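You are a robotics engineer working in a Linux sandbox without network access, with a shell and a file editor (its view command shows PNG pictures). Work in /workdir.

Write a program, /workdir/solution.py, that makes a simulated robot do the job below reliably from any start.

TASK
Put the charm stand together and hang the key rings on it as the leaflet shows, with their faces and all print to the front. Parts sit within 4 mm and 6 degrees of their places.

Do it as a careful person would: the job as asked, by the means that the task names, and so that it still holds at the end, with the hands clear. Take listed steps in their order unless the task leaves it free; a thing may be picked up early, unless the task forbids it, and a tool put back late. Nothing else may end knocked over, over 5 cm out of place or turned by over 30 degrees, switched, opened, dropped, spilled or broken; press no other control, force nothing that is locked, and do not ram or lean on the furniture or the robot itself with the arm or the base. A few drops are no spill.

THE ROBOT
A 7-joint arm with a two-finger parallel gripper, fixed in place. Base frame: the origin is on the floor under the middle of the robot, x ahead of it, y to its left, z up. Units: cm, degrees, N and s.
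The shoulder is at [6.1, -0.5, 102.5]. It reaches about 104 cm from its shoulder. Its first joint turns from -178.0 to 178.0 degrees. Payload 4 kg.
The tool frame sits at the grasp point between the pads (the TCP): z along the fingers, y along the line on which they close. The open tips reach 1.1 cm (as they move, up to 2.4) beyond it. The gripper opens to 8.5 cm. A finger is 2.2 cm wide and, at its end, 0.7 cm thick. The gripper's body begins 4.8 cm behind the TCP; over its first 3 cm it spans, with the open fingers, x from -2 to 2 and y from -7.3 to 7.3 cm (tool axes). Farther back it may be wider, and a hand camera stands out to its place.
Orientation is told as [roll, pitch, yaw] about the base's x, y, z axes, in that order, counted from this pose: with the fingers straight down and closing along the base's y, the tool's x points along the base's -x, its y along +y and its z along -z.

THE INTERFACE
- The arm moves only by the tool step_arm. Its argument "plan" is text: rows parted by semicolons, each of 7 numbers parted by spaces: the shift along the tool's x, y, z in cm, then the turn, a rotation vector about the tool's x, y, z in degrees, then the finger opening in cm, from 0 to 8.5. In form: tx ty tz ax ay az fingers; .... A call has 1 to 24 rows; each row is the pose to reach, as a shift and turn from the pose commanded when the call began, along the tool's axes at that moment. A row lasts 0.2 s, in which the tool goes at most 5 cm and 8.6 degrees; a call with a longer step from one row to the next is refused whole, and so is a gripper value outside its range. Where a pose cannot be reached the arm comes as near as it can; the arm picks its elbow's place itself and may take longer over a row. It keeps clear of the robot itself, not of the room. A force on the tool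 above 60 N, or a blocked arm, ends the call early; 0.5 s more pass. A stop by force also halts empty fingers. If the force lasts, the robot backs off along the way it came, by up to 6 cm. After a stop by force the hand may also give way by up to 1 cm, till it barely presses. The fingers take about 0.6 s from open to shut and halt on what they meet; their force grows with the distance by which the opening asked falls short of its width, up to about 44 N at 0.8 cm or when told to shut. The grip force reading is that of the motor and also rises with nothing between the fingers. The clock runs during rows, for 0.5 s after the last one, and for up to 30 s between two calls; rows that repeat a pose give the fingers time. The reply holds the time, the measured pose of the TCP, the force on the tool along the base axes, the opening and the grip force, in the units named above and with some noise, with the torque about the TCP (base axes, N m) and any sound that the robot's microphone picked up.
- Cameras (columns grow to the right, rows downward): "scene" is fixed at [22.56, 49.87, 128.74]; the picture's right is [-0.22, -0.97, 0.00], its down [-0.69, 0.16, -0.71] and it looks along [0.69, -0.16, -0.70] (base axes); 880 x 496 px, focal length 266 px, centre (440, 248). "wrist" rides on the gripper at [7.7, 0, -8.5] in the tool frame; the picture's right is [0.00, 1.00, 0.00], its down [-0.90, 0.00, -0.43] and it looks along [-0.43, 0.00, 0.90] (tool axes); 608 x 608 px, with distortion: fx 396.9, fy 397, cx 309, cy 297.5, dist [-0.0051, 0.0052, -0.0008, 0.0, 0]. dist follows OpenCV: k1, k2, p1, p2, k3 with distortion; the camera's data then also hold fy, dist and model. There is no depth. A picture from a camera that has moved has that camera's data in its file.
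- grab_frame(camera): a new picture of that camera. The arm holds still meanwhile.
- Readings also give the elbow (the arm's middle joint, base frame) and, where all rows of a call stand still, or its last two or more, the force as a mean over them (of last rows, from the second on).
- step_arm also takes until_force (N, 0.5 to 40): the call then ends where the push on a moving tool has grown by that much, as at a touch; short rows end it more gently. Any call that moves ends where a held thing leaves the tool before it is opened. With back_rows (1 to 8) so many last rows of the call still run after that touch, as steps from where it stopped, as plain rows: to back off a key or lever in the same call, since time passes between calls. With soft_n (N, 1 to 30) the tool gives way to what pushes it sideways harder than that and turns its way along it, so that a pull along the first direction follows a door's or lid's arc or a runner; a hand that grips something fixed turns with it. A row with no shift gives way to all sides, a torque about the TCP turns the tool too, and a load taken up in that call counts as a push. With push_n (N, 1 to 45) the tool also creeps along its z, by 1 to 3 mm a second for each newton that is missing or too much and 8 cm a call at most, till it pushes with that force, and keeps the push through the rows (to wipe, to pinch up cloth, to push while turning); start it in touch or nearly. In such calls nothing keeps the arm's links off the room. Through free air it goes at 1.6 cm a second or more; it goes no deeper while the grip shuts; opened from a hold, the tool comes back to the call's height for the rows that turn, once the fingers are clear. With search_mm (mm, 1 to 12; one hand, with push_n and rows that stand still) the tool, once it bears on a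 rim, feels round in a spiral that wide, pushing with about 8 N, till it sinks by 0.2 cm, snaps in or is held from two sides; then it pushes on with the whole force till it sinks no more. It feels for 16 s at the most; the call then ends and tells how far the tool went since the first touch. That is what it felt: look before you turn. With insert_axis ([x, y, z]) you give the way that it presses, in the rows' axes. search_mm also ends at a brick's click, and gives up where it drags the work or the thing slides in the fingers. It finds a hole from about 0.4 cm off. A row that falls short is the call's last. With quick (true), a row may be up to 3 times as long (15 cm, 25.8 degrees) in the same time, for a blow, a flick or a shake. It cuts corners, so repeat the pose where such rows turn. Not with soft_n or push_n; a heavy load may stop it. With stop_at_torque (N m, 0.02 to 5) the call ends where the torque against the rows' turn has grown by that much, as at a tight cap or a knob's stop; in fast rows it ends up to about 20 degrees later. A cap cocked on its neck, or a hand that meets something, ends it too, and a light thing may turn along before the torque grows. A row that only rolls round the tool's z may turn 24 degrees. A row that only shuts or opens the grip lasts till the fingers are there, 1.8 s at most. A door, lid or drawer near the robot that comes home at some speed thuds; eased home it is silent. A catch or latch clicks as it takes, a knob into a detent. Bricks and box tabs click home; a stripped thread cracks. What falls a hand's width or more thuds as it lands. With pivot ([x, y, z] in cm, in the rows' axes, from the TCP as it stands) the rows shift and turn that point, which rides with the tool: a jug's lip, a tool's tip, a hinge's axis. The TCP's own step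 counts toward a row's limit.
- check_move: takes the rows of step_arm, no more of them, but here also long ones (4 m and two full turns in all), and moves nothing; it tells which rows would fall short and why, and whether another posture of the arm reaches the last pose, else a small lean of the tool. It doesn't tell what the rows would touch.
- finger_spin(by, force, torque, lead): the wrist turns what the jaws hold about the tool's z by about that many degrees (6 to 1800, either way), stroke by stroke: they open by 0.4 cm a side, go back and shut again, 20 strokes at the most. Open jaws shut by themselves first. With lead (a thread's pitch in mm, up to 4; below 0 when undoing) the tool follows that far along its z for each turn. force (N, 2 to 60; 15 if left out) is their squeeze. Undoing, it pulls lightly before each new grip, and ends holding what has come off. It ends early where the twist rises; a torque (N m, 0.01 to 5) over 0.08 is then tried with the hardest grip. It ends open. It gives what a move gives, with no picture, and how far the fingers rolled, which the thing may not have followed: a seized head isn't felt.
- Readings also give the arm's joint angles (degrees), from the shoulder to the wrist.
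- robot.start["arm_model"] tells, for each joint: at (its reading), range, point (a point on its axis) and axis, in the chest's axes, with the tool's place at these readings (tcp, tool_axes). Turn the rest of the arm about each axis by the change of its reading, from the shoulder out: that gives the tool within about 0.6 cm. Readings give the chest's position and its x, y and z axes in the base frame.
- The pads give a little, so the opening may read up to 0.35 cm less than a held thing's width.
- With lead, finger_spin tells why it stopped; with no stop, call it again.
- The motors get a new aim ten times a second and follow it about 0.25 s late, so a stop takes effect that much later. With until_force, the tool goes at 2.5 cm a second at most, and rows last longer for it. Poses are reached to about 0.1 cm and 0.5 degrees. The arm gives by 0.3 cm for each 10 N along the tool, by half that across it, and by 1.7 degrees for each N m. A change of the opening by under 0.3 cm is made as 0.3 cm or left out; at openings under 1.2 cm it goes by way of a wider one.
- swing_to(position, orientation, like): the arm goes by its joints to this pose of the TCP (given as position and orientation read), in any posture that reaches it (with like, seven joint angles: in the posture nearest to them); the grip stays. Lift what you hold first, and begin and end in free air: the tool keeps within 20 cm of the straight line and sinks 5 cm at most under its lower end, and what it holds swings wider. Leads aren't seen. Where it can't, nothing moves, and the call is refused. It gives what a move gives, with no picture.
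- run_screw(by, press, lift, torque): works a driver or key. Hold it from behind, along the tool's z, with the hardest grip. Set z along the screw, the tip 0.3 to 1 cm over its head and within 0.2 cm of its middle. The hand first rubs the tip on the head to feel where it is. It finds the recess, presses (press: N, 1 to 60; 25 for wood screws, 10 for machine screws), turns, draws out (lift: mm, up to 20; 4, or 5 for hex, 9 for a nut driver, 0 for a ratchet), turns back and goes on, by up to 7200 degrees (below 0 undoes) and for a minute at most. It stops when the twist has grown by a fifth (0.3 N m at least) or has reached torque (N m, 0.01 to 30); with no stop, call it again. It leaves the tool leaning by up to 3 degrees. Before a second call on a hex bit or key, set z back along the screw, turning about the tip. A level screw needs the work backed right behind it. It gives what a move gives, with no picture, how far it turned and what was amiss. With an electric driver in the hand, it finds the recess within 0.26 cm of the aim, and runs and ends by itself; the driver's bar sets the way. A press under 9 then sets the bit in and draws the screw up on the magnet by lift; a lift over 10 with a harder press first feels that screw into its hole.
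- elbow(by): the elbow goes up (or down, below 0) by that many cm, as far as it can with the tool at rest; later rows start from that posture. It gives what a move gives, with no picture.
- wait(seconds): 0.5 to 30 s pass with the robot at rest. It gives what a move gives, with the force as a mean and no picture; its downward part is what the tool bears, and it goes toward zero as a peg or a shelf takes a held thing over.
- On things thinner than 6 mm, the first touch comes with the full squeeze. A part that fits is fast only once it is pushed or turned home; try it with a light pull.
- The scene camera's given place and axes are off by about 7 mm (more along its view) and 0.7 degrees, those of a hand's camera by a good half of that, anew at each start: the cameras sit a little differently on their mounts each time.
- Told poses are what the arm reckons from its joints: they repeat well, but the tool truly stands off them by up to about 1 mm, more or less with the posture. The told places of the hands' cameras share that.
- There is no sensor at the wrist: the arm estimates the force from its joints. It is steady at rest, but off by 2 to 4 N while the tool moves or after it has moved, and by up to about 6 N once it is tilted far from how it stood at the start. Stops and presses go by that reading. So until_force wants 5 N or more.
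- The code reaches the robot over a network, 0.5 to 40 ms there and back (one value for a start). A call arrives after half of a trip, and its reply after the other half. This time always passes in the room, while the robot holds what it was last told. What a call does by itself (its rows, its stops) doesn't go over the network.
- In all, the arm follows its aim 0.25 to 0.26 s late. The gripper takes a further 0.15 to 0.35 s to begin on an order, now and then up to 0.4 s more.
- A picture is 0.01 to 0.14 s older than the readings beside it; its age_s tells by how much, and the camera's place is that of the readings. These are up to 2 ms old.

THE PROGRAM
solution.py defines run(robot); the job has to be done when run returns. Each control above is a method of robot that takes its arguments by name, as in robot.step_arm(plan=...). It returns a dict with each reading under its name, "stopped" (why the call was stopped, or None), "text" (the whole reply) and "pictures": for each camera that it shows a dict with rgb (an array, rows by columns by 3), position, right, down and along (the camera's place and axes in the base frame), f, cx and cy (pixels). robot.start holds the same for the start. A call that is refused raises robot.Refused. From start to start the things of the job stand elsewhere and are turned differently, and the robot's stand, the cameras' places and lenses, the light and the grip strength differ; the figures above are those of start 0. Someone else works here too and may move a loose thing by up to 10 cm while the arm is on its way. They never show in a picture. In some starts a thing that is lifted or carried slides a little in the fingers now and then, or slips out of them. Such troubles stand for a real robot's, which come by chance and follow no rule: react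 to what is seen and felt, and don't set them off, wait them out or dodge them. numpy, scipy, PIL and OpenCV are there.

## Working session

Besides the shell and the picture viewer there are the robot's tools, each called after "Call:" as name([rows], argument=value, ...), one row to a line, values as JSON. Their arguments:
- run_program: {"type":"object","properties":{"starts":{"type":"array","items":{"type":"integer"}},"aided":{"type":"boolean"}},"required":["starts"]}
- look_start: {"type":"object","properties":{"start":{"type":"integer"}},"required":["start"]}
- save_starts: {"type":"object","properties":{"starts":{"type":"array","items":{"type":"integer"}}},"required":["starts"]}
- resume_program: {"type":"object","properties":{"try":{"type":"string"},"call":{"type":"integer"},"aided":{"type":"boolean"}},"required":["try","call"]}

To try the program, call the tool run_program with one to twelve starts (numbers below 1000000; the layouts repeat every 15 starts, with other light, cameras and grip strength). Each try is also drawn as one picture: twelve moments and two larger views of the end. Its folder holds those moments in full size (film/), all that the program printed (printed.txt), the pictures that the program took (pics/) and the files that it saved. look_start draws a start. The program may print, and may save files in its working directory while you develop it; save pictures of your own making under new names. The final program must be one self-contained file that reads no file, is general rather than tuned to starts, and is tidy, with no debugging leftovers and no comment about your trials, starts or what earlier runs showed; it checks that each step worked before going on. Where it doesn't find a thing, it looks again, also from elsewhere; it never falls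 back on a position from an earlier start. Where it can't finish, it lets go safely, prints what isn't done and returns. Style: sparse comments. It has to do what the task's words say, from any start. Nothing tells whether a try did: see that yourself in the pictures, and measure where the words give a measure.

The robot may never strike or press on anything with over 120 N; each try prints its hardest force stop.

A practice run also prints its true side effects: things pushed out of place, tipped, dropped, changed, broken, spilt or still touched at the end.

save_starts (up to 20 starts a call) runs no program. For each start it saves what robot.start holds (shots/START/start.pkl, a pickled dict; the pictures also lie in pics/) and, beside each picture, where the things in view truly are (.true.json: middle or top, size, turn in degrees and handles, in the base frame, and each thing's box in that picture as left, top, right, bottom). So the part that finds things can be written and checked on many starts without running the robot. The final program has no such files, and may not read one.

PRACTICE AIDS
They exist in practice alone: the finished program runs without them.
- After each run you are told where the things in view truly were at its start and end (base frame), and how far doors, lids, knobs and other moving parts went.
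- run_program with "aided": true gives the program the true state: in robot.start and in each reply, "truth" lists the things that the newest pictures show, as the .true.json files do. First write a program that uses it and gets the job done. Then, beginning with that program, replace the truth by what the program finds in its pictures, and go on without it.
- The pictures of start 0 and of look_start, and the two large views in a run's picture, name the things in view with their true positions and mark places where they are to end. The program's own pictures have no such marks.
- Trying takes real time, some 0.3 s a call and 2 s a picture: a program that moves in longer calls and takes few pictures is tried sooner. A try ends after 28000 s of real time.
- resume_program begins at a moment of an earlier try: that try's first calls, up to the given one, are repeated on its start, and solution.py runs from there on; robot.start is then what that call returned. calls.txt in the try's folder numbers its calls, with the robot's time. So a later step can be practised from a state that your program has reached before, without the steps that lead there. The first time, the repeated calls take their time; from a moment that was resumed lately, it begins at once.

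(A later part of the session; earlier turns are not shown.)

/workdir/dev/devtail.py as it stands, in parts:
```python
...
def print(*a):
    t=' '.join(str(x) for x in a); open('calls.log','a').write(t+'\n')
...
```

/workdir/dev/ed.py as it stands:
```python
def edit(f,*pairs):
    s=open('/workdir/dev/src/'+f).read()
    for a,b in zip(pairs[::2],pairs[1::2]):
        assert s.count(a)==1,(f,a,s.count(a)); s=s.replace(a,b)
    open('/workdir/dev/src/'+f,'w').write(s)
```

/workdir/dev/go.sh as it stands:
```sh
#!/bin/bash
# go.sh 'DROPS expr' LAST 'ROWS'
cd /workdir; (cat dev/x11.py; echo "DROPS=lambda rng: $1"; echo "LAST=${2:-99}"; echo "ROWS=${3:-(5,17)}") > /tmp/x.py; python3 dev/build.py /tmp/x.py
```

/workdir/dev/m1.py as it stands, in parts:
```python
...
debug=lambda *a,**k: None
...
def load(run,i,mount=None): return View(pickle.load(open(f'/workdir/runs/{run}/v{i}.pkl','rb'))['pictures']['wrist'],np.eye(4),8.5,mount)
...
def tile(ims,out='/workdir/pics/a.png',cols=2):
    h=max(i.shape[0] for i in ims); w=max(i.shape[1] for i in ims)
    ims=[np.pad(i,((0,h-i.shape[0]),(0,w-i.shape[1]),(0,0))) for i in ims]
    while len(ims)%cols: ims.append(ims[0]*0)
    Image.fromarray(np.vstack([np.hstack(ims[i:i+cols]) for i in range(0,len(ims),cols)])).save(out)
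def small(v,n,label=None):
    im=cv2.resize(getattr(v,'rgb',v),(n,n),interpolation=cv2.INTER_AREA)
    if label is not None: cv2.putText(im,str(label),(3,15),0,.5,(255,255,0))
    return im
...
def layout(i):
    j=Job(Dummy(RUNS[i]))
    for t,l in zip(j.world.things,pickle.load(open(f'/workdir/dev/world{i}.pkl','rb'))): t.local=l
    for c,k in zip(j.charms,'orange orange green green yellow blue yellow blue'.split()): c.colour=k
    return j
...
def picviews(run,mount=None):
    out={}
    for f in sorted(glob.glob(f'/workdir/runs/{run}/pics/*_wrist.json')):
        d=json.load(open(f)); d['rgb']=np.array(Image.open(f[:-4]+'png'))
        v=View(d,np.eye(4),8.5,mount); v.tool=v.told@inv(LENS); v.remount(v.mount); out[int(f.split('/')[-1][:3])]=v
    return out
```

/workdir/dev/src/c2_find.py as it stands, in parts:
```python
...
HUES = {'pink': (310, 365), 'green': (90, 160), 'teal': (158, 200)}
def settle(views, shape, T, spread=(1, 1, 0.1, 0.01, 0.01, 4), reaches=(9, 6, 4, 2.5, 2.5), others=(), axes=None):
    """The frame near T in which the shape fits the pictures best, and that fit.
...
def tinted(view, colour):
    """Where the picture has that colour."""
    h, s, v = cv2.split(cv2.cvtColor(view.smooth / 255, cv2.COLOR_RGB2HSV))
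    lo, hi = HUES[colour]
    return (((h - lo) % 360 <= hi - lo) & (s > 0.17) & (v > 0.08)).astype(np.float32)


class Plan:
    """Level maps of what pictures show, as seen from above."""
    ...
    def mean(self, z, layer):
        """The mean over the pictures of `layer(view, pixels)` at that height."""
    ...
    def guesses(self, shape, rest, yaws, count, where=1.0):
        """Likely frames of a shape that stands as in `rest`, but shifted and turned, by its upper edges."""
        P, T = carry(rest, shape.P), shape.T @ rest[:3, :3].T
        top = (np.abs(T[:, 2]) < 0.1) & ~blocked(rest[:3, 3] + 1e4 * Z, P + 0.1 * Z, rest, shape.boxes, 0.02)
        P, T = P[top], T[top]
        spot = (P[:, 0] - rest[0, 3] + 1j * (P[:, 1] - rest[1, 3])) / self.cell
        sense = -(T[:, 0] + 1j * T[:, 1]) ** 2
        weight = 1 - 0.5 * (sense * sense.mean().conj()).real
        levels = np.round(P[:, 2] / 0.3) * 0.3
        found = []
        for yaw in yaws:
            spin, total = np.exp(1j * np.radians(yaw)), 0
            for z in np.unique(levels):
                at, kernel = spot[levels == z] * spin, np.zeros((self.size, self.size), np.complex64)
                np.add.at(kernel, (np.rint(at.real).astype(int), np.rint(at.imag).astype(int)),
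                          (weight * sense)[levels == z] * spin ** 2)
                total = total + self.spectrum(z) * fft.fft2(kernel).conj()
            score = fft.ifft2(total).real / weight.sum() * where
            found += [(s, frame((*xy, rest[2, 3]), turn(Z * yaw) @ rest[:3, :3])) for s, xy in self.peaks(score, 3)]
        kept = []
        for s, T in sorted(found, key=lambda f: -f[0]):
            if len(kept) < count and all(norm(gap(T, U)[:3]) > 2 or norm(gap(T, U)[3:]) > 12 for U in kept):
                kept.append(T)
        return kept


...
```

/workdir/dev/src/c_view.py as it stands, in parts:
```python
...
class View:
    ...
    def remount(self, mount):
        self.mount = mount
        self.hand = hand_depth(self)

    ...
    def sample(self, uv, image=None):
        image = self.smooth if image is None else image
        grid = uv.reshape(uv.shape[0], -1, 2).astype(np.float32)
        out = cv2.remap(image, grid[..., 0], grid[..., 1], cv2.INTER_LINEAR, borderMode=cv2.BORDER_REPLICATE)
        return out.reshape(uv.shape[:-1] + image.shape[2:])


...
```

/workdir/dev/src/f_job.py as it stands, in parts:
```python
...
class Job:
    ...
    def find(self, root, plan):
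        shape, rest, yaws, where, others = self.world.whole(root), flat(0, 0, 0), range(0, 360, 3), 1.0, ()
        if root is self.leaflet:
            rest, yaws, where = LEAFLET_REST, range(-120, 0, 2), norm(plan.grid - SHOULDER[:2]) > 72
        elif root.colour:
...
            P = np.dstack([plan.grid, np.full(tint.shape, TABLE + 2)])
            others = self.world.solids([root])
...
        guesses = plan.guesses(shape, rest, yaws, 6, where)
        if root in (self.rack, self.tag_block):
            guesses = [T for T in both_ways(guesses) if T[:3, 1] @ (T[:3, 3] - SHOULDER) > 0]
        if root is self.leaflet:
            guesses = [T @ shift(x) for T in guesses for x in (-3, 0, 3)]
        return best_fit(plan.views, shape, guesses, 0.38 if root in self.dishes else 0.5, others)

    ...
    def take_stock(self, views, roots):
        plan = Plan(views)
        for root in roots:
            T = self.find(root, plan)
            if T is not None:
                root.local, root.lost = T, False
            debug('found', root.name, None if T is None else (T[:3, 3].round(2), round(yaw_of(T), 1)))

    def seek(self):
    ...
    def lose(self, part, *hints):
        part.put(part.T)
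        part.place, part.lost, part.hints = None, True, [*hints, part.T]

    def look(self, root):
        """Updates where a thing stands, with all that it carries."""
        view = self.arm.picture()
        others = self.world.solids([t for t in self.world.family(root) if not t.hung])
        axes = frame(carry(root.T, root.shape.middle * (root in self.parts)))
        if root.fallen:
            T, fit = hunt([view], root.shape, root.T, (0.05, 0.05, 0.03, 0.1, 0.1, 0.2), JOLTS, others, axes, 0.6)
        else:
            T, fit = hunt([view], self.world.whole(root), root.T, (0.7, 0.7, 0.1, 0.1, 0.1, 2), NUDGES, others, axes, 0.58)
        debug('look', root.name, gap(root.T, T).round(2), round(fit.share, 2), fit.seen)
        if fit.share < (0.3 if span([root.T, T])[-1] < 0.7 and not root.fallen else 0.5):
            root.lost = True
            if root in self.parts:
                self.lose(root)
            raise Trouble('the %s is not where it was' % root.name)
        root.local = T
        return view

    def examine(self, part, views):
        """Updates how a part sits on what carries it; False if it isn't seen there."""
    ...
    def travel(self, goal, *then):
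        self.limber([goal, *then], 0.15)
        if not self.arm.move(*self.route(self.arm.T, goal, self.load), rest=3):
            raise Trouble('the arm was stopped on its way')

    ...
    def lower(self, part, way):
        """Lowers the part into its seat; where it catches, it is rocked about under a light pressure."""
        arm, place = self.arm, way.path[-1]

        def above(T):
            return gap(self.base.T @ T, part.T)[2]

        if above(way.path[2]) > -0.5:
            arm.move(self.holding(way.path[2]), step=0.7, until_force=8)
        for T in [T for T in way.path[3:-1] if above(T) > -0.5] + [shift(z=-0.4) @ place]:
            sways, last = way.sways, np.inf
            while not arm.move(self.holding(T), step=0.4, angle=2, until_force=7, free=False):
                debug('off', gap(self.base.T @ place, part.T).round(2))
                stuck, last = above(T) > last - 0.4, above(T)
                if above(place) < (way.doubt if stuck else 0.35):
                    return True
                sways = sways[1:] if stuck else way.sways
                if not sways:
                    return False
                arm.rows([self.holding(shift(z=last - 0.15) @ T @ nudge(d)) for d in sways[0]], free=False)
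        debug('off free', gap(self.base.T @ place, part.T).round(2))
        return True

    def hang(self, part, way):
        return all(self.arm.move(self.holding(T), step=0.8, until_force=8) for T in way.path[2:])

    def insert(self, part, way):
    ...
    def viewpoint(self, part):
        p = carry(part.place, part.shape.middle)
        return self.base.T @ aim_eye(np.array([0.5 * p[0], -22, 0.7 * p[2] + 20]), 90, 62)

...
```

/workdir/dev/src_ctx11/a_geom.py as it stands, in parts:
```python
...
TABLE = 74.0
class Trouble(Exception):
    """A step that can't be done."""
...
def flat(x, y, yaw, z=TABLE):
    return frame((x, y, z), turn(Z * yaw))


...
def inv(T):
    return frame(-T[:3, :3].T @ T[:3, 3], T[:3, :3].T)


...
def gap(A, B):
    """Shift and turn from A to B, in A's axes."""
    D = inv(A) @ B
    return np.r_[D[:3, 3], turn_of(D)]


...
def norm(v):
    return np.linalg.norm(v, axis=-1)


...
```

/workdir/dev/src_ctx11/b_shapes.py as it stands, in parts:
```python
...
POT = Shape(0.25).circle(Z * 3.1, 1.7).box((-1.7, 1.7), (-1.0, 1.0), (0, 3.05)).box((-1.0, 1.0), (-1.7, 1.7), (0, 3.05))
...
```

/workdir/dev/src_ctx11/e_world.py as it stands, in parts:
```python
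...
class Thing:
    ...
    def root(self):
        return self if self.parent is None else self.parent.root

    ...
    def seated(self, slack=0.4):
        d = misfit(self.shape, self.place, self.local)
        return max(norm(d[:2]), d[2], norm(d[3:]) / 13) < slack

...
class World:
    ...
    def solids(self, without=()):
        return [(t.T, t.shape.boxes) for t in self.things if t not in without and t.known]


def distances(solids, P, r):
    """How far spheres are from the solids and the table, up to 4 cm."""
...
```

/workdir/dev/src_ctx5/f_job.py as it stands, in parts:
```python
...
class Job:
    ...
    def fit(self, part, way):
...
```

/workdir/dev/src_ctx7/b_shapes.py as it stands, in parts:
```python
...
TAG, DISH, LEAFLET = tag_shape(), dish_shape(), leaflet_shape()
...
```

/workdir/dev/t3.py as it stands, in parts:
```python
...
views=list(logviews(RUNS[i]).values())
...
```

```bash
cd /workdir; grep -c "not quite" runs/03[4-6]_*/calls.log | grep -v ":0" ; sed -n 92,125p runs/038_start179/calls.log | cut -c1-150; echo; sed -n 136,160p runs/038_start182/calls.log | cut -c1-150; echo;  sed -n 70,92p runs/038_start185/calls.log | cut -c1-150
```

```text
runs/035_start160/calls.log:1
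load [ 0.   -0.   -0.12  0.   -0.    0.07] 0.99 94 0.89
  #94 step_ t=174 p=[61.41, 38.5, 96.99] w=0.89 F=[-1, 0, -1] q=[55, 57, 61, 43, -43, 88, -32] 
look base [ 0.    0.06 -0.06 -0.03  0.12 -0.08] 0.81 570
load [-0.   -0.01  0.07  0.    0.08  0.07] 0.98 92 0.89
  #96 step_ t=176 p=[62.18, 38.39, 92.78] w=0.89 F=[0, -1, -1] q= 
look base [ 0.   -0.01  0.02 -0.    0.05 -0.03] 0.82 509
load [-0.   -0.    0.1   0.    0.11  0.08] 0.93 92 0.89
  #98 step_ until_force=8 t=178 p=[62.19, 38.43, 91.6] w=0.89 F=[-1, -1, -1] q= 
  #99 step_ until_force=7 t=181 p=[62.11, 38.42, 88.62] w=0.89 F=[-2, 0, 1] q=[57, 62, 60, 51, -45, 77, -29] stopped in row 11: the force on the tool 
off [-0.02 -0.02  0.22  0.03 -0.27 -0.12]
  #100 step_ t=182 p=[62.11, 38.42, 88.62] w=1.81 F=[-2, 1, 1] q= 
  #101 step_ t=184 p=[60.97, 38.71, 95.44] w=1.81 F=[-1, 0, 1] q= 
look base [ 0.02  0.   -0.    0.02  0.06 -0.04] 0.82 835
seen rail [-0.05 -0.    0.47  0.44 -2.03 -0.08] 0.98 205
Trouble: the rail is not quite in its place.
  #104 step_ t=186 p=[59.52, 39.04, 95.62] w=2.13 F=[-1, -1, 2] q= 
look base [-0.02  0.01  0.01  0.02  0.02  0.01] 0.84 619
  #106 step_ until_force=12 t=190 p=[61.79, 38.46, 89.06] w=2.13 F=[-2, 0, 0] q= 
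  #107 step_ t=192 p=[61.79, 38.47, 89.08] w=0.89 F=[-2, 0, 0] q= 
held [-0.01 -0.01  0.02  0.04  0.02  0.07] 0.89
  #108 step_ until_force=7 t=193 p=[61.94, 38.47, 89.12] w=0.89 F=[-2, -1, 2] q= stopped in row 4: the force on the tool changed by as much as was ask
off [ 0.08  0.01  0.51  0.09 -1.03 -0.22]
  #109 step_ t=198 p=[61.86, 38.49, 89.06] w=0.89 F=[0, -1, 3] q=[64, 60, 61, 60, -41, 68, -29] 
  #110 step_ until_force=7 t=200 p=[61.86, 38.48, 89.06] w=0.89 F=[0, 0, 0] q= stopped in row 4: the force on the tool changed by as much as was asked
off [-0.1   0.01  0.44  0.09  0.37 -0.02]
  #111 step_ t=201 p=[61.74, 38.45, 89.08] w=1.81 F=[-1, -1, -1] q= 
  #112 step_ t=204 p=[59.69, 38.94, 95.73] w=1.81 F=[0, 0, 0] q= 
look base [-0.02 -0.   -0.02  0.08 -0.06  0.22] 0.88 834
seen rail [-0.    0.01  0.54  0.45 -2.24  0.04] 0.96 207
STEP rail 1.43 tilt 26 0.9 0.1
  #116 step_ t=209 p=[30.77, 37.48, 84.93] w=2.08 F=[0, 0, 2] q=[95, 29, 40, 127, -39, 8, 6] 
look rail holder [-0.07 -0.02 -0.03 -0.03 -0.02  0.03] 0.84 631
  #118 step_ until_force=12 t=212 p=[33.47, 39.19, 78.26] w=2.08 F=[0, 0, 1] q= 
  #119 step_ t=214 p=[33.47, 39.2, 78.27] w=0.89 F=[0, 0, 1] q= 

load [-0.   -0.01  0.17  0.01  0.26 -0.01] 0.99 95 0.89
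  #125 step_ t=233 p=[63.17, 40.79, 105.12] w=0.89 F=[-2, 0, -1] q= 
look base [ 0.01  0.01 -0.05 -0.   -0.02 -0.05] 0.9 802
load [-0.   -0.01  0.2   0.01  0.27 -0.  ] 0.99 95 0.89
  #127 step_ until_force=8 t=235 p=[63.15, 40.85, 103.81] w=0.89 F=[-2, -1, 0] q= 
  #128 step_ until_force=7 t=238 p=[63.1, 40.76, 100.91] w=0.89 F=[-2, 0, 1] q=[57, 49, 22, 47, 15, 71, -71] stopped in row 12: the force on the tool 
off [ 0.01  0.    0.25  0.04 -0.31 -0.01]
  #129 step_ t=239 p=[63.1, 40.76, 100.91] w=1.80 F=[-1, 0, 1] q= 
  #130 step_ t=241 p=[59.57, 42.37, 106.73] w=1.80 F=[-2, 1, -2] q= 
look base [-0.03  0.02  0.04  0.04 -0.03  0.06] 0.87 1286
seen header [-0.45 -0.    0.33 -0.12 -1.55  0.01] 0.98 203
Trouble: the header is not quite in its place.
  #133 step_ t=243 p=[58.91, 42.57, 106.85] w=2.11 F=[-1, -2, -1] q= 
look base [ 0.03 -0.02 -0.03 -0.03  0.    0.08] 0.88 1248
  #135 step_ until_force=12 t=247 p=[62.68, 40.99, 101.14] w=2.11 F=[-3, 0, -3] q= 
  #136 step_ t=248 p=[62.67, 40.98, 101.15] w=0.89 F=[-4, -1, -3] q= 
held [-0.06  0.02 -0.02  0.03  0.19 -0.02] 0.89
  #137 step_ until_force=7 t=250 p=[63.02, 40.83, 101.16] w=0.89 F=[-2, -2, -1] q= stopped in row 5: the force on the tool changed by as much as was a
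off [ 0.    0.01  0.34 -0.14 -1.25 -0.03]
  #138 step_ t=251 p=[63.02, 40.83, 101.15] w=1.80 F=[-1, 0, -2] q= 
  #139 step_ t=254 p=[59.35, 42.46, 106.88] w=1.80 F=[-1, 0, -2] q= 
look base [-0.02 -0.01  0.02  0.02 -0.   -0.06] 0.86 1294
seen header [-0.46  0.    0.37 -0.1  -1.13 -0.01] 0.99 204
STEP pink dish 1.34 tilt 35 5.2 0.1
  #143 step_ t=260 p=[88.04, 6.63, 82.9] w=6.88 F=[-2, 0, 0] q=[-5, 62, -19, 55, 15, 28, 5] 

  #67 step_ until_force=8 t=138 p=[52.68, 40.84, 86.43] w=0.87 F=[-1, 1, 0] q= 
  #68 step_ until_force=7 t=140 p=[52.66, 40.88, 85.72] w=0.87 F=[-3, 2, 1] q= 
  #69 step_ until_force=7 t=141 p=[52.72, 41.28, 85.69] w=0.87 F=[-1, 0, -1] q= 
  #70 step_ until_force=7 t=143 p=[52.46, 40.28, 84.84] w=0.87 F=[0, 3, 1] q= 
  #71 step_ until_force=7 t=145 p=[52.5, 40.3, 83.55] w=0.87 F=[-2, 2, 4] q= stopped in row 7: the force on the tool changed by as much as was asked; 
off [ 0.04  0.05  0.03  0.36 -0.19 -0.06]
  #72 step_ t=147 p=[52.49, 40.3, 83.55] w=1.83 F=[-2, 2, 4] q= 
  #73 step_ t=149 p=[51.04, 34.42, 87.05] w=1.80 F=[0, 3, 1] q= 
look base [-0.01 -0.01  0.01  0.07 -0.01 -0.  ] 0.95 326
seen side panel [ 0.02 -0.41  0.31 -1.03 -0.12 -0.18] 0.9 193
Trouble: the side panel is not quite in its place.
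  #76 step_ t=151 p=[51.12, 34.84, 87.75] w=2.91 F=[-2, 2, 1] q= 
look base [ 0.01  0.07 -0.05 -0.01 -0.01  0.05] 0.82 284
  #78 step_ until_force=12 t=155 p=[52.42, 39.92, 83.05] w=2.91 F=[-2, 1, 1] q= 
  #79 step_ t=156 p=[52.42, 39.92, 83.04] w=0.87 F=[-1, 1, 0] q= 
held [ 0.03  0.02 -0.01  0.05  0.1  -0.13] 0.87
  #80 step_ until_force=7 t=158 p=[52.46, 39.91, 83.04] w=0.87 F=[-2, 0, 1] q= stopped in row 3: the force on the tool changed by as much as was asked
off [ 0.07 -0.54  0.34 -0.53 -0.18 -0.16]
  #81 step_ t=159 p=[52.46, 39.91, 83.04] w=1.83 F=[-2, 1, 0] q= 
  #82 step_ t=162 p=[51.18, 34.77, 87.58] w=1.83 F=[-2, 2, 0] q= 
look base [-0.01 -0.04  0.01  0.07  0.07 -0.06] 0.95 369
seen side panel [ 0.02 -0.25  0.23 -1.27 -0.19 -0.22] 0.88 192
STEP rail 0.31 tilt 10 0.9 0.5
```

```bash
cd /workdir/dev; export OMP_NUM_THREADS=1; cat > t95.py <<'E'
from m1 import *
ims=[]
for run,p in (('037_start185',(74.7,-6.3,75)),('037_start186',(78,-12.5,75))):
    V=picviews(run); k=[i for i,v in V.items() if i>100 and norm(v.tool[:3,3]-p)<13][0]; ks=[i for i in V if i>=k][:7]
    print(ks,[V[i].tool[:3,3].round(1).tolist() for i in ks])
    ims+=[small(V[i],220,i) for i in ks]
tile(ims,cols=7)
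E
python3 t95.py
```

```text
[188, 196, 199, 211, 216, 220, 223] [[69.4, -7.4, 82.9], [67.4, -5.5, 91.4], [60.2, -4.8, 85.6], [65.3, 4.8, 85.5], [74.2, -11.6, 82.8], [78.3, -11.6, 80.6], [66.8, 29.1, 84.2]]
[176, 183, 187, 190, 195, 199, 202] [[73.4, -13.7, 82.8], [63.7, -10.0, 85.6], [70.9, -11.2, 91.3], [69.6, -0.6, 85.7], [76.0, -3.5, 82.7], [80.0, -3.6, 80.5], [60.1, 27.7, 84.0]]
```

View /workdir/pics/a.png

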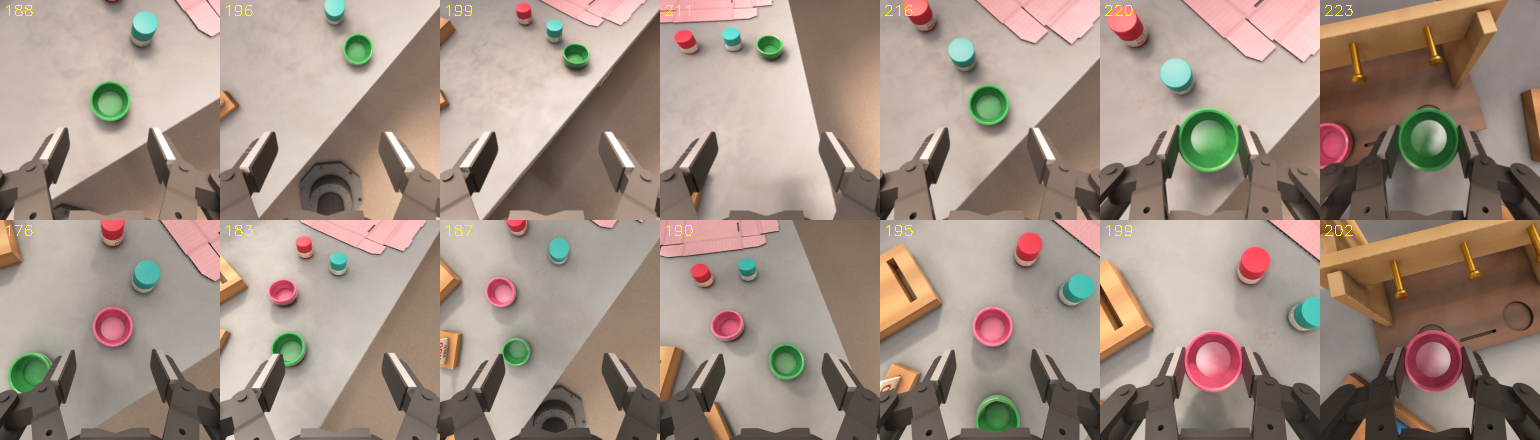

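```bash
cd /workdir; for f in runs/03[3-8]_*/calls.log; do awk '/^STEP/{s=$2" "$3} /^off free/{print s}' $f; done | sort | uniq -c; cat runs/03[3-8]_*/calls.log | grep -c "^STEP"; echo; for f in runs/0[23]*/calls.log; do awk -v f=$f '/^STEP/{s=$2" "$3} /base is not where|base has moved/{print f, s; exit}' $f; done | head -20; grep -n "def check" -A12 dev/src/f_job.py; grep -n "def deliver" -A14 dev/src/f_job.py
```

```text
      6 green dish
      1 header 0.36
      1 header 0.42
      4 header 1.11
      1 header 1.16
      1 header 1.2
      5 header 1.3
      1 header 1.43
      4 pink dish
     17 price tag
      2 rail 0.21
      1 rail 0.27
      1 rail 0.28
      1 rail 0.3
      7 rail 0.31
      1 rail 0.47
      1 rail 0.54
      1 rail 1.2
      3 rail 1.3
      6 rail 1.43
     34 side panel
412

runs/026_start133/calls.log 
runs/026_start134/calls.log 
runs/026_start137/calls.log 
runs/027_start134/calls.log orange key
runs/027_start138/calls.log green key
runs/030_start145/calls.log 
runs/033_start144/calls.log header 1.43
runs/033_start152/calls.log header 1.3
runs/033_start153/calls.log header 1.43
runs/035_start162/calls.log side panel
runs/036_start163/calls.log 
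557:    def check(self, part, view):
558-        """Finds how a part sits in its place, if need be with a second look."""
559-        if not self.examine(part, [view]):
560-            self.travel(self.viewpoint(part))
561-            if not self.examine(part, [self.look(self.base)]):
562-                self.lose(part)
563-                raise Trouble('the %s is not in its place' % part.name)
564-
565-    def viewpoint(self, part):
566-        p = carry(part.place, part.shape.middle)
567-        return self.base.T @ aim_eye(np.array([0.5 * p[0], -22, 0.7 * p[2] + 20]), 90, 62)
568-
569-    def straighten(self, charm, place):
476:    def deliver(self, part, way):
477-        arm = self.arm
478-        self.travel(*map(self.holding, way.path))
479-        self.sight()
480-        for _ in range(3):
481-            arm.move(self.holding(way.path[1]), step=1.0)
482-            self.sight()
483-            if self.insert(part, way):
484-                return
485-            debug('! again')
486-        arm.move(self.holding(way.path[1]), step=1.0)
487-        raise Trouble('the %s does not go in' % part.name)
488-
489-    def release(self, parent, local):
490-        arm, part = self.arm, self.load
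```

```bash
cd /workdir/dev; export OMP_NUM_THREADS=1; python3 - <<'E'
from ed import edit
edit('f_job.py',"""            yaws, where = [0], (cv2.blur(tint, (11, 11)) > 0.25) & (distances(others, P, 0) > 1)
""","""            patch = cv2.blur(tint, (11, 11)) - 1.3 * cv2.blur(tint, (35, 35))
            yaws, where = [0], (patch > 0.17) & (distances(others, P, 0) > 1)
""",
"""        if not self.examine(part, [view]):
            self.travel(self.viewpoint(part))
            if not self.examine(part, [self.look(self.base)]):
                self.lose(part)
                raise Trouble('the %s is not in its place' % part.name)
""","""        seen_from = inv(self.base.T) @ view.cam
        if self.examine(part, [view]) and (part.hung or part.seated()):
            return
        self.travel(self.viewpoint(part))
        views, part.local = [self.look(self.base), view], part.place
        view.remount(inv(view.told) @ self.base.T @ seen_from)
        if not (self.examine(part, views) or self.examine(part, views[:1])):
            self.lose(part)
            raise Trouble('the %s is not in its place' % part.name)
""",
"""        debug('off free', gap(self.base.T @ place, part.T).round(2))
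        return True
""","""        debug('off free', gap(self.base.T @ place, part.T).round(2))
        with contextlib.suppress(Trouble):
            self.look(self.base)
            return norm(gap(self.base.T @ place, part.T)[:2]) < 1
        return False
""","""        root.local = T
        return view
""","""        root.local, root.lost = T, False
        return view
""")
edit('c2_find.py',"""            if len(kept) < count and all(""","""            if s > 0 and len(kept) < count and all(""")
E
cat > t96.py <<'E'
# coloured finds only
from m1 import *
import m1
S={**pickle.load(open('survey0.pkl','rb')),**pickle.load(open('survey1.pkl','rb'))}
A=[]
for n,(run,m,l,loc,_) in sorted(S.items())[int(sys.argv[1])::2]:
    V=list(picviews(run,m).values())[1:6]; j=layout(n%15); ref=[t.local for t in j.dishes+j.pots]
    for t,T in zip(j.world.things,loc): t.local=None if t in j.dishes+j.pots+[j.leaflet] else T
    rec=[]
    def best_fit(views, shape, guesses, least, others=()):
        fits = [settle(views, shape, T, reaches=(6, 4, 2.5), others=others) for T in guesses]
        fits = sorted([(fit.share, T) for T, fit in fits if fit.seen > 0.2 * len(shape.P)],key=lambda f:-f[0])
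        rec.append(fits); return fits[0][1] if fits and fits[0][0]>least else None
    m1.best_fit=best_fit
    j.take_stock(V,j.dishes+j.pots); r=[]
    for f,R in zip(rec,ref):
        r.append([max([0]+[a for a,T in f if R is not None and norm(gap(T,R)[:2])<1.2]),max([0]+[a for a,T in f if R is None or norm(gap(T,R)[:2])>2.5])])
    A.append((n,r))
N=np.array([a for a,_ in A]); B=np.array([b for _,b in A])
for k,nm in enumerate('pink green pot teal'.split()):
    print(nm,'low',[(int(N[i]),round(B[i,k,0].item(),2)) for i in np.argsort(B[:,k,0])[:4]],'false',[(int(N[i]),round(B[i,k,1].item(),2)) for i in np.argsort(-B[:,k,1])[:4]])
E
(python3 t96.py 0 > /tmp/s0.txt 2>&1 &); python3 t96.py 1 > /tmp/s1.txt 2>&1; sleep 8; cat /tmp/s0.txt /tmp/s1.txt
```

```text
pink low [(120, 0.55), (131, 0.62), (179, 0.64), (157, 0.67)] false [(155, 0.52), (167, 0.42), (173, 0.39), (5, 0.36)]
green low [(133, 0.59), (173, 0.61), (131, 0.63), (175, 0.63)] false [(5, 0.52), (135, 0.51), (149, 0.45), (167, 0.43)]
pot low [(112, 0.48), (139, 0.94), (157, 0.94), (161, 0.94)] false [(137, 0.58), (145, 0.56), (101, 0.54), (177, 0.54)]
teal low [(179, 0.94), (153, 0.97), (120, 0.97), (5, 0.98)] false [(129, 0.88), (159, 0.78), (177, 0.66), (179, 0.65)]
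pink low [(160, 0.62), (182, 0.63), (104, 0.64), (172, 0.67)] false [(158, 0.47), (152, 0.46), (136, 0.37), (128, 0.36)]
green low [(160, 0.53), (113, 0.57), (100, 0.59), (176, 0.59)] false [(154, 0.5), (148, 0.47), (142, 0.44), (184, 0.43)]
pot low [(158, 0.77), (100, 0.89), (146, 0.9), (182, 0.9)] false [(148, 0.61), (136, 0.54), (152, 0.54), (178, 0.53)]
teal low [(146, 0.92), (172, 0.96), (182, 0.96), (4, 0.96)] false [(146, 0.58), (134, 0.56), (148, 0.52), (172, 0.52)]
```

```bash
cd /workdir/dev; export OMP_NUM_THREADS=1; sed 's/^    rec=\[\]/    rec=[]; RIM=Shape(0.25).circle(Z*DISH_TOP,DISH_R); RIM.boxes=DISH.boxes\n    for d in j.dishes: d.shape=RIM/; s/j.take_stock(V,j.dishes+j.pots)/j.take_stock(V,j.dishes)/; s/pink green pot teal/pink green/' t96.py > t97.py; (python3 t97.py 0 > /tmp/s0.txt 2>&1 &); python3 t97.py 1 > /tmp/s1.txt 2>&1; sleep 5; cat /tmp/s0.txt /tmp/s1.txt
```

```text
pink low [(175, 0.49), (131, 0.5), (145, 0.5), (165, 0.5)] false [(143, 0.55), (155, 0.52), (173, 0.5), (167, 0.45)]
green low [(173, 0.44), (157, 0.51), (143, 0.54), (169, 0.56)] false [(5, 0.54), (147, 0.52), (163, 0.5), (149, 0.47)]
pink low [(100, 0.51), (104, 0.51), (142, 0.53), (172, 0.53)] false [(152, 0.54), (128, 0.51), (158, 0.49), (142, 0.48)]
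green low [(182, 0.37), (113, 0.44), (160, 0.47), (128, 0.5)] false [(184, 0.57), (148, 0.54), (178, 0.52), (142, 0.5)]
```

```bash
cd /workdir/dev; export OMP_NUM_THREADS=1; cat > t98.py <<'E'
from m1 import *
import m1
S={**pickle.load(open('survey0.pkl','rb')),**pickle.load(open('survey1.pkl','rb'))}
def tinted(view, colour):
    h, s, v = cv2.split(cv2.cvtColor(view.smooth / 255, cv2.COLOR_RGB2HSV))
    lo, hi = HUES[colour]
    return ((h - lo) % 360 <= hi - lo) * (v > 0.08) * np.clip((s-0.1)/0.3,0,1)
A=[]
for n,(run,m,l,loc,_) in sorted(S.items())[int(sys.argv[1])::2]:
    V=list(picviews(run,m).values())[1:6]; j=layout(n%15); ref=[t.local for t in j.dishes+j.pots]
    for t,T in zip(j.world.things,loc): t.local=None if t in j.dishes+j.pots+[j.leaflet] else T
    plan=Plan(V); r=[]
    for root,R in zip(j.dishes+j.pots,ref):
        tint = plan.mean(TABLE + root.shape.P[0, 2], lambda v, uv: v.sample(uv, tinted(v, root.colour)))
        P = np.dstack([plan.grid, np.full(tint.shape, TABLE + 2)])
        patch=np.maximum(cv2.blur(tint,(11,11))-1.3*cv2.blur(tint,(35,35)),0)*(distances(j.world.solids([root]),P,0)>1)
        got=[]; pk=plan.peaks
        plan.peaks=lambda s,c,a=2.0:(got.extend(pk(s,6,a)),got[:3])[1]
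        plan.guesses(root.shape,flat(0,0,0),[0],6,patch); plan.peaks=pk
        if R is None: r.append([9,0]); continue
        t=max([0]+[s for s,xy in got if norm(xy-R[:2,3])<1.0]); f=max([1e-6]+[s for s,xy in got if norm(xy-R[:2,3])>2.5])
        r.append([t,f]); root.local=R
    A.append((n,r))
N=np.array([a for a,_ in A]); B=np.array([b for _,b in A])
for k,nm in enumerate('pink green pot teal'.split()):
    print(nm,'low',[(int(N[i]),round(B[i,k,0].item(),3)) for i in np.argsort(B[:,k,0])[:3]],'ratio',[(int(N[i]),round((B[i,k,1]/(B[i,k,0]+1e-6)).item(),2)) for i in np.argsort(-B[:,k,1]/(B[:,k,0]+1e-6))[:4]],'maxfalse %.3f'%B[:,k,1].max())
E
(python3 t98.py 0 > /tmp/s0.txt 2>&1 &); python3 t98.py 1 > /tmp/s1.txt 2>&1; sleep 5; cat /tmp/s0.txt /tmp/s1.txt
```

```text
pink low [(137, 0.244), (167, 0.287), (169, 0.375)] ratio [(137, 1.43), (167, 1.32), (169, 0.98), (139, 0.84)] maxfalse 0.461
green low [(103, 0.289), (163, 0.329), (133, 0.36)] ratio [(135, 0.22), (0, 0.2), (120, 0.17), (165, 0.14)] maxfalse 0.129
pot low [(179, 0.272), (120, 0.295), (145, 0.356)] ratio [(153, 0.25), (145, 0.23), (181, 0.21), (120, 0.19)] maxfalse 0.136
teal low [(179, 0.403), (120, 0.446), (145, 0.472)] ratio [(9, 0.32), (131, 0.28), (129, 0.28), (179, 0.26)] maxfalse 0.165
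pink low [(182, 0.176), (152, 0.27), (2, 0.282)] ratio [(152, 1.44), (2, 1.41), (176, 0.84), (154, 0.75)] maxfalse 0.445
green low [(148, 0.259), (104, 0.267), (182, 0.304)] ratio [(150, 0.19), (180, 0.17), (138, 0.08), (104, 0.07)] maxfalse 0.107
pot low [(100, 0.152), (182, 0.153), (104, 0.221)] ratio [(100, 0.52), (182, 0.43), (172, 0.33), (104, 0.25)] maxfalse 0.132
teal low [(100, 0.244), (172, 0.276), (142, 0.317)] ratio [(104, 0.34), (174, 0.31), (144, 0.27), (136, 0.24)] maxfalse 0.183
```

```bash
cd /workdir/dev; export OMP_NUM_THREADS=1; python3 - <<'E'
from ed import edit
edit('c2_find.py','''    """Where the picture has that colour."""''','''    """How strongly each pixel has that colour, from 0 to 1."""''',
"    return (((h - lo) % 360 <= hi - lo) & (s > 0.17) & (v > 0.08)).astype(np.float32)","    return ((h - lo) % 360 <= hi - lo) * (v > 0.08) * np.clip((s - 0.1) / 0.3, 0, 1)",
"""        kept = []
        for s, T in sorted(found, key=lambda f: -f[0]):
            if s > 0 and len(kept)""","""        kept, least = [], max(0.02, 0.4 * max(s for s, _ in found))
        for s, T in sorted(found, key=lambda f: -f[0]):
            if s > least and len(kept)""")
edit('f_job.py',"yaws, where = [0], (patch > 0.17) & (distances(others, P, 0) > 1)","yaws, where = [0], np.maximum(patch, 0) * (distances(others, P, 0) > 1)")
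E
(python3 t96.py 0 > /tmp/s0.txt 2>&1 &); python3 t96.py 1 > /tmp/s1.txt 2>&1; sleep 8; cat /tmp/s0.txt /tmp/s1.txt; ./go.sh '()' 99
```

```text
pink low [(120, 0.56), (139, 0.6), (131, 0.62), (179, 0.64)] false [(153, 0.34), (143, 0.34), (133, 0.34), (129, 0.33)]
green low [(133, 0.6), (173, 0.61), (131, 0.63), (175, 0.63)] false [(0, 0.0), (3, 0.0), (5, 0.0), (9, 0.0)]
pot low [(120, 0.36), (112, 0.48), (139, 0.94), (157, 0.94)] false [(0, 0.0), (3, 0.0), (5, 0.0), (9, 0.0)]
teal low [(179, 0.94), (153, 0.97), (120, 0.97), (181, 0.97)] false [(0, 0.0), (3, 0.0), (5, 0.0), (9, 0.0)]
pink low [(160, 0.62), (182, 0.63), (104, 0.64), (172, 0.66)] false [(128, 0.42), (144, 0.34), (113, 0.34), (142, 0.33)]
green low [(113, 0.58), (176, 0.59), (170, 0.61), (160, 0.61)] false [(2, 0.0), (4, 0.0), (6, 0.0), (100, 0.0)]
pot low [(100, 0.45), (172, 0.63), (158, 0.77), (146, 0.9)] false [(182, 0.5), (100, 0.36), (4, 0.0), (2, 0.0)]
teal low [(146, 0.91), (172, 0.96), (182, 0.96), (4, 0.96)] false [(2, 0.0), (4, 0.0), (6, 0.0), (100, 0.0)]
```

```bash
cd /workdir/dev; python3 - <<'E'
from ed import edit
edit('f_job.py',"0.38 if root in self.dishes else 0.5","{DISH: 0.38, POT: 0.3}.get(root.shape, 0.5)")
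E
./go.sh '()' 99
```

```text
(no output)
```

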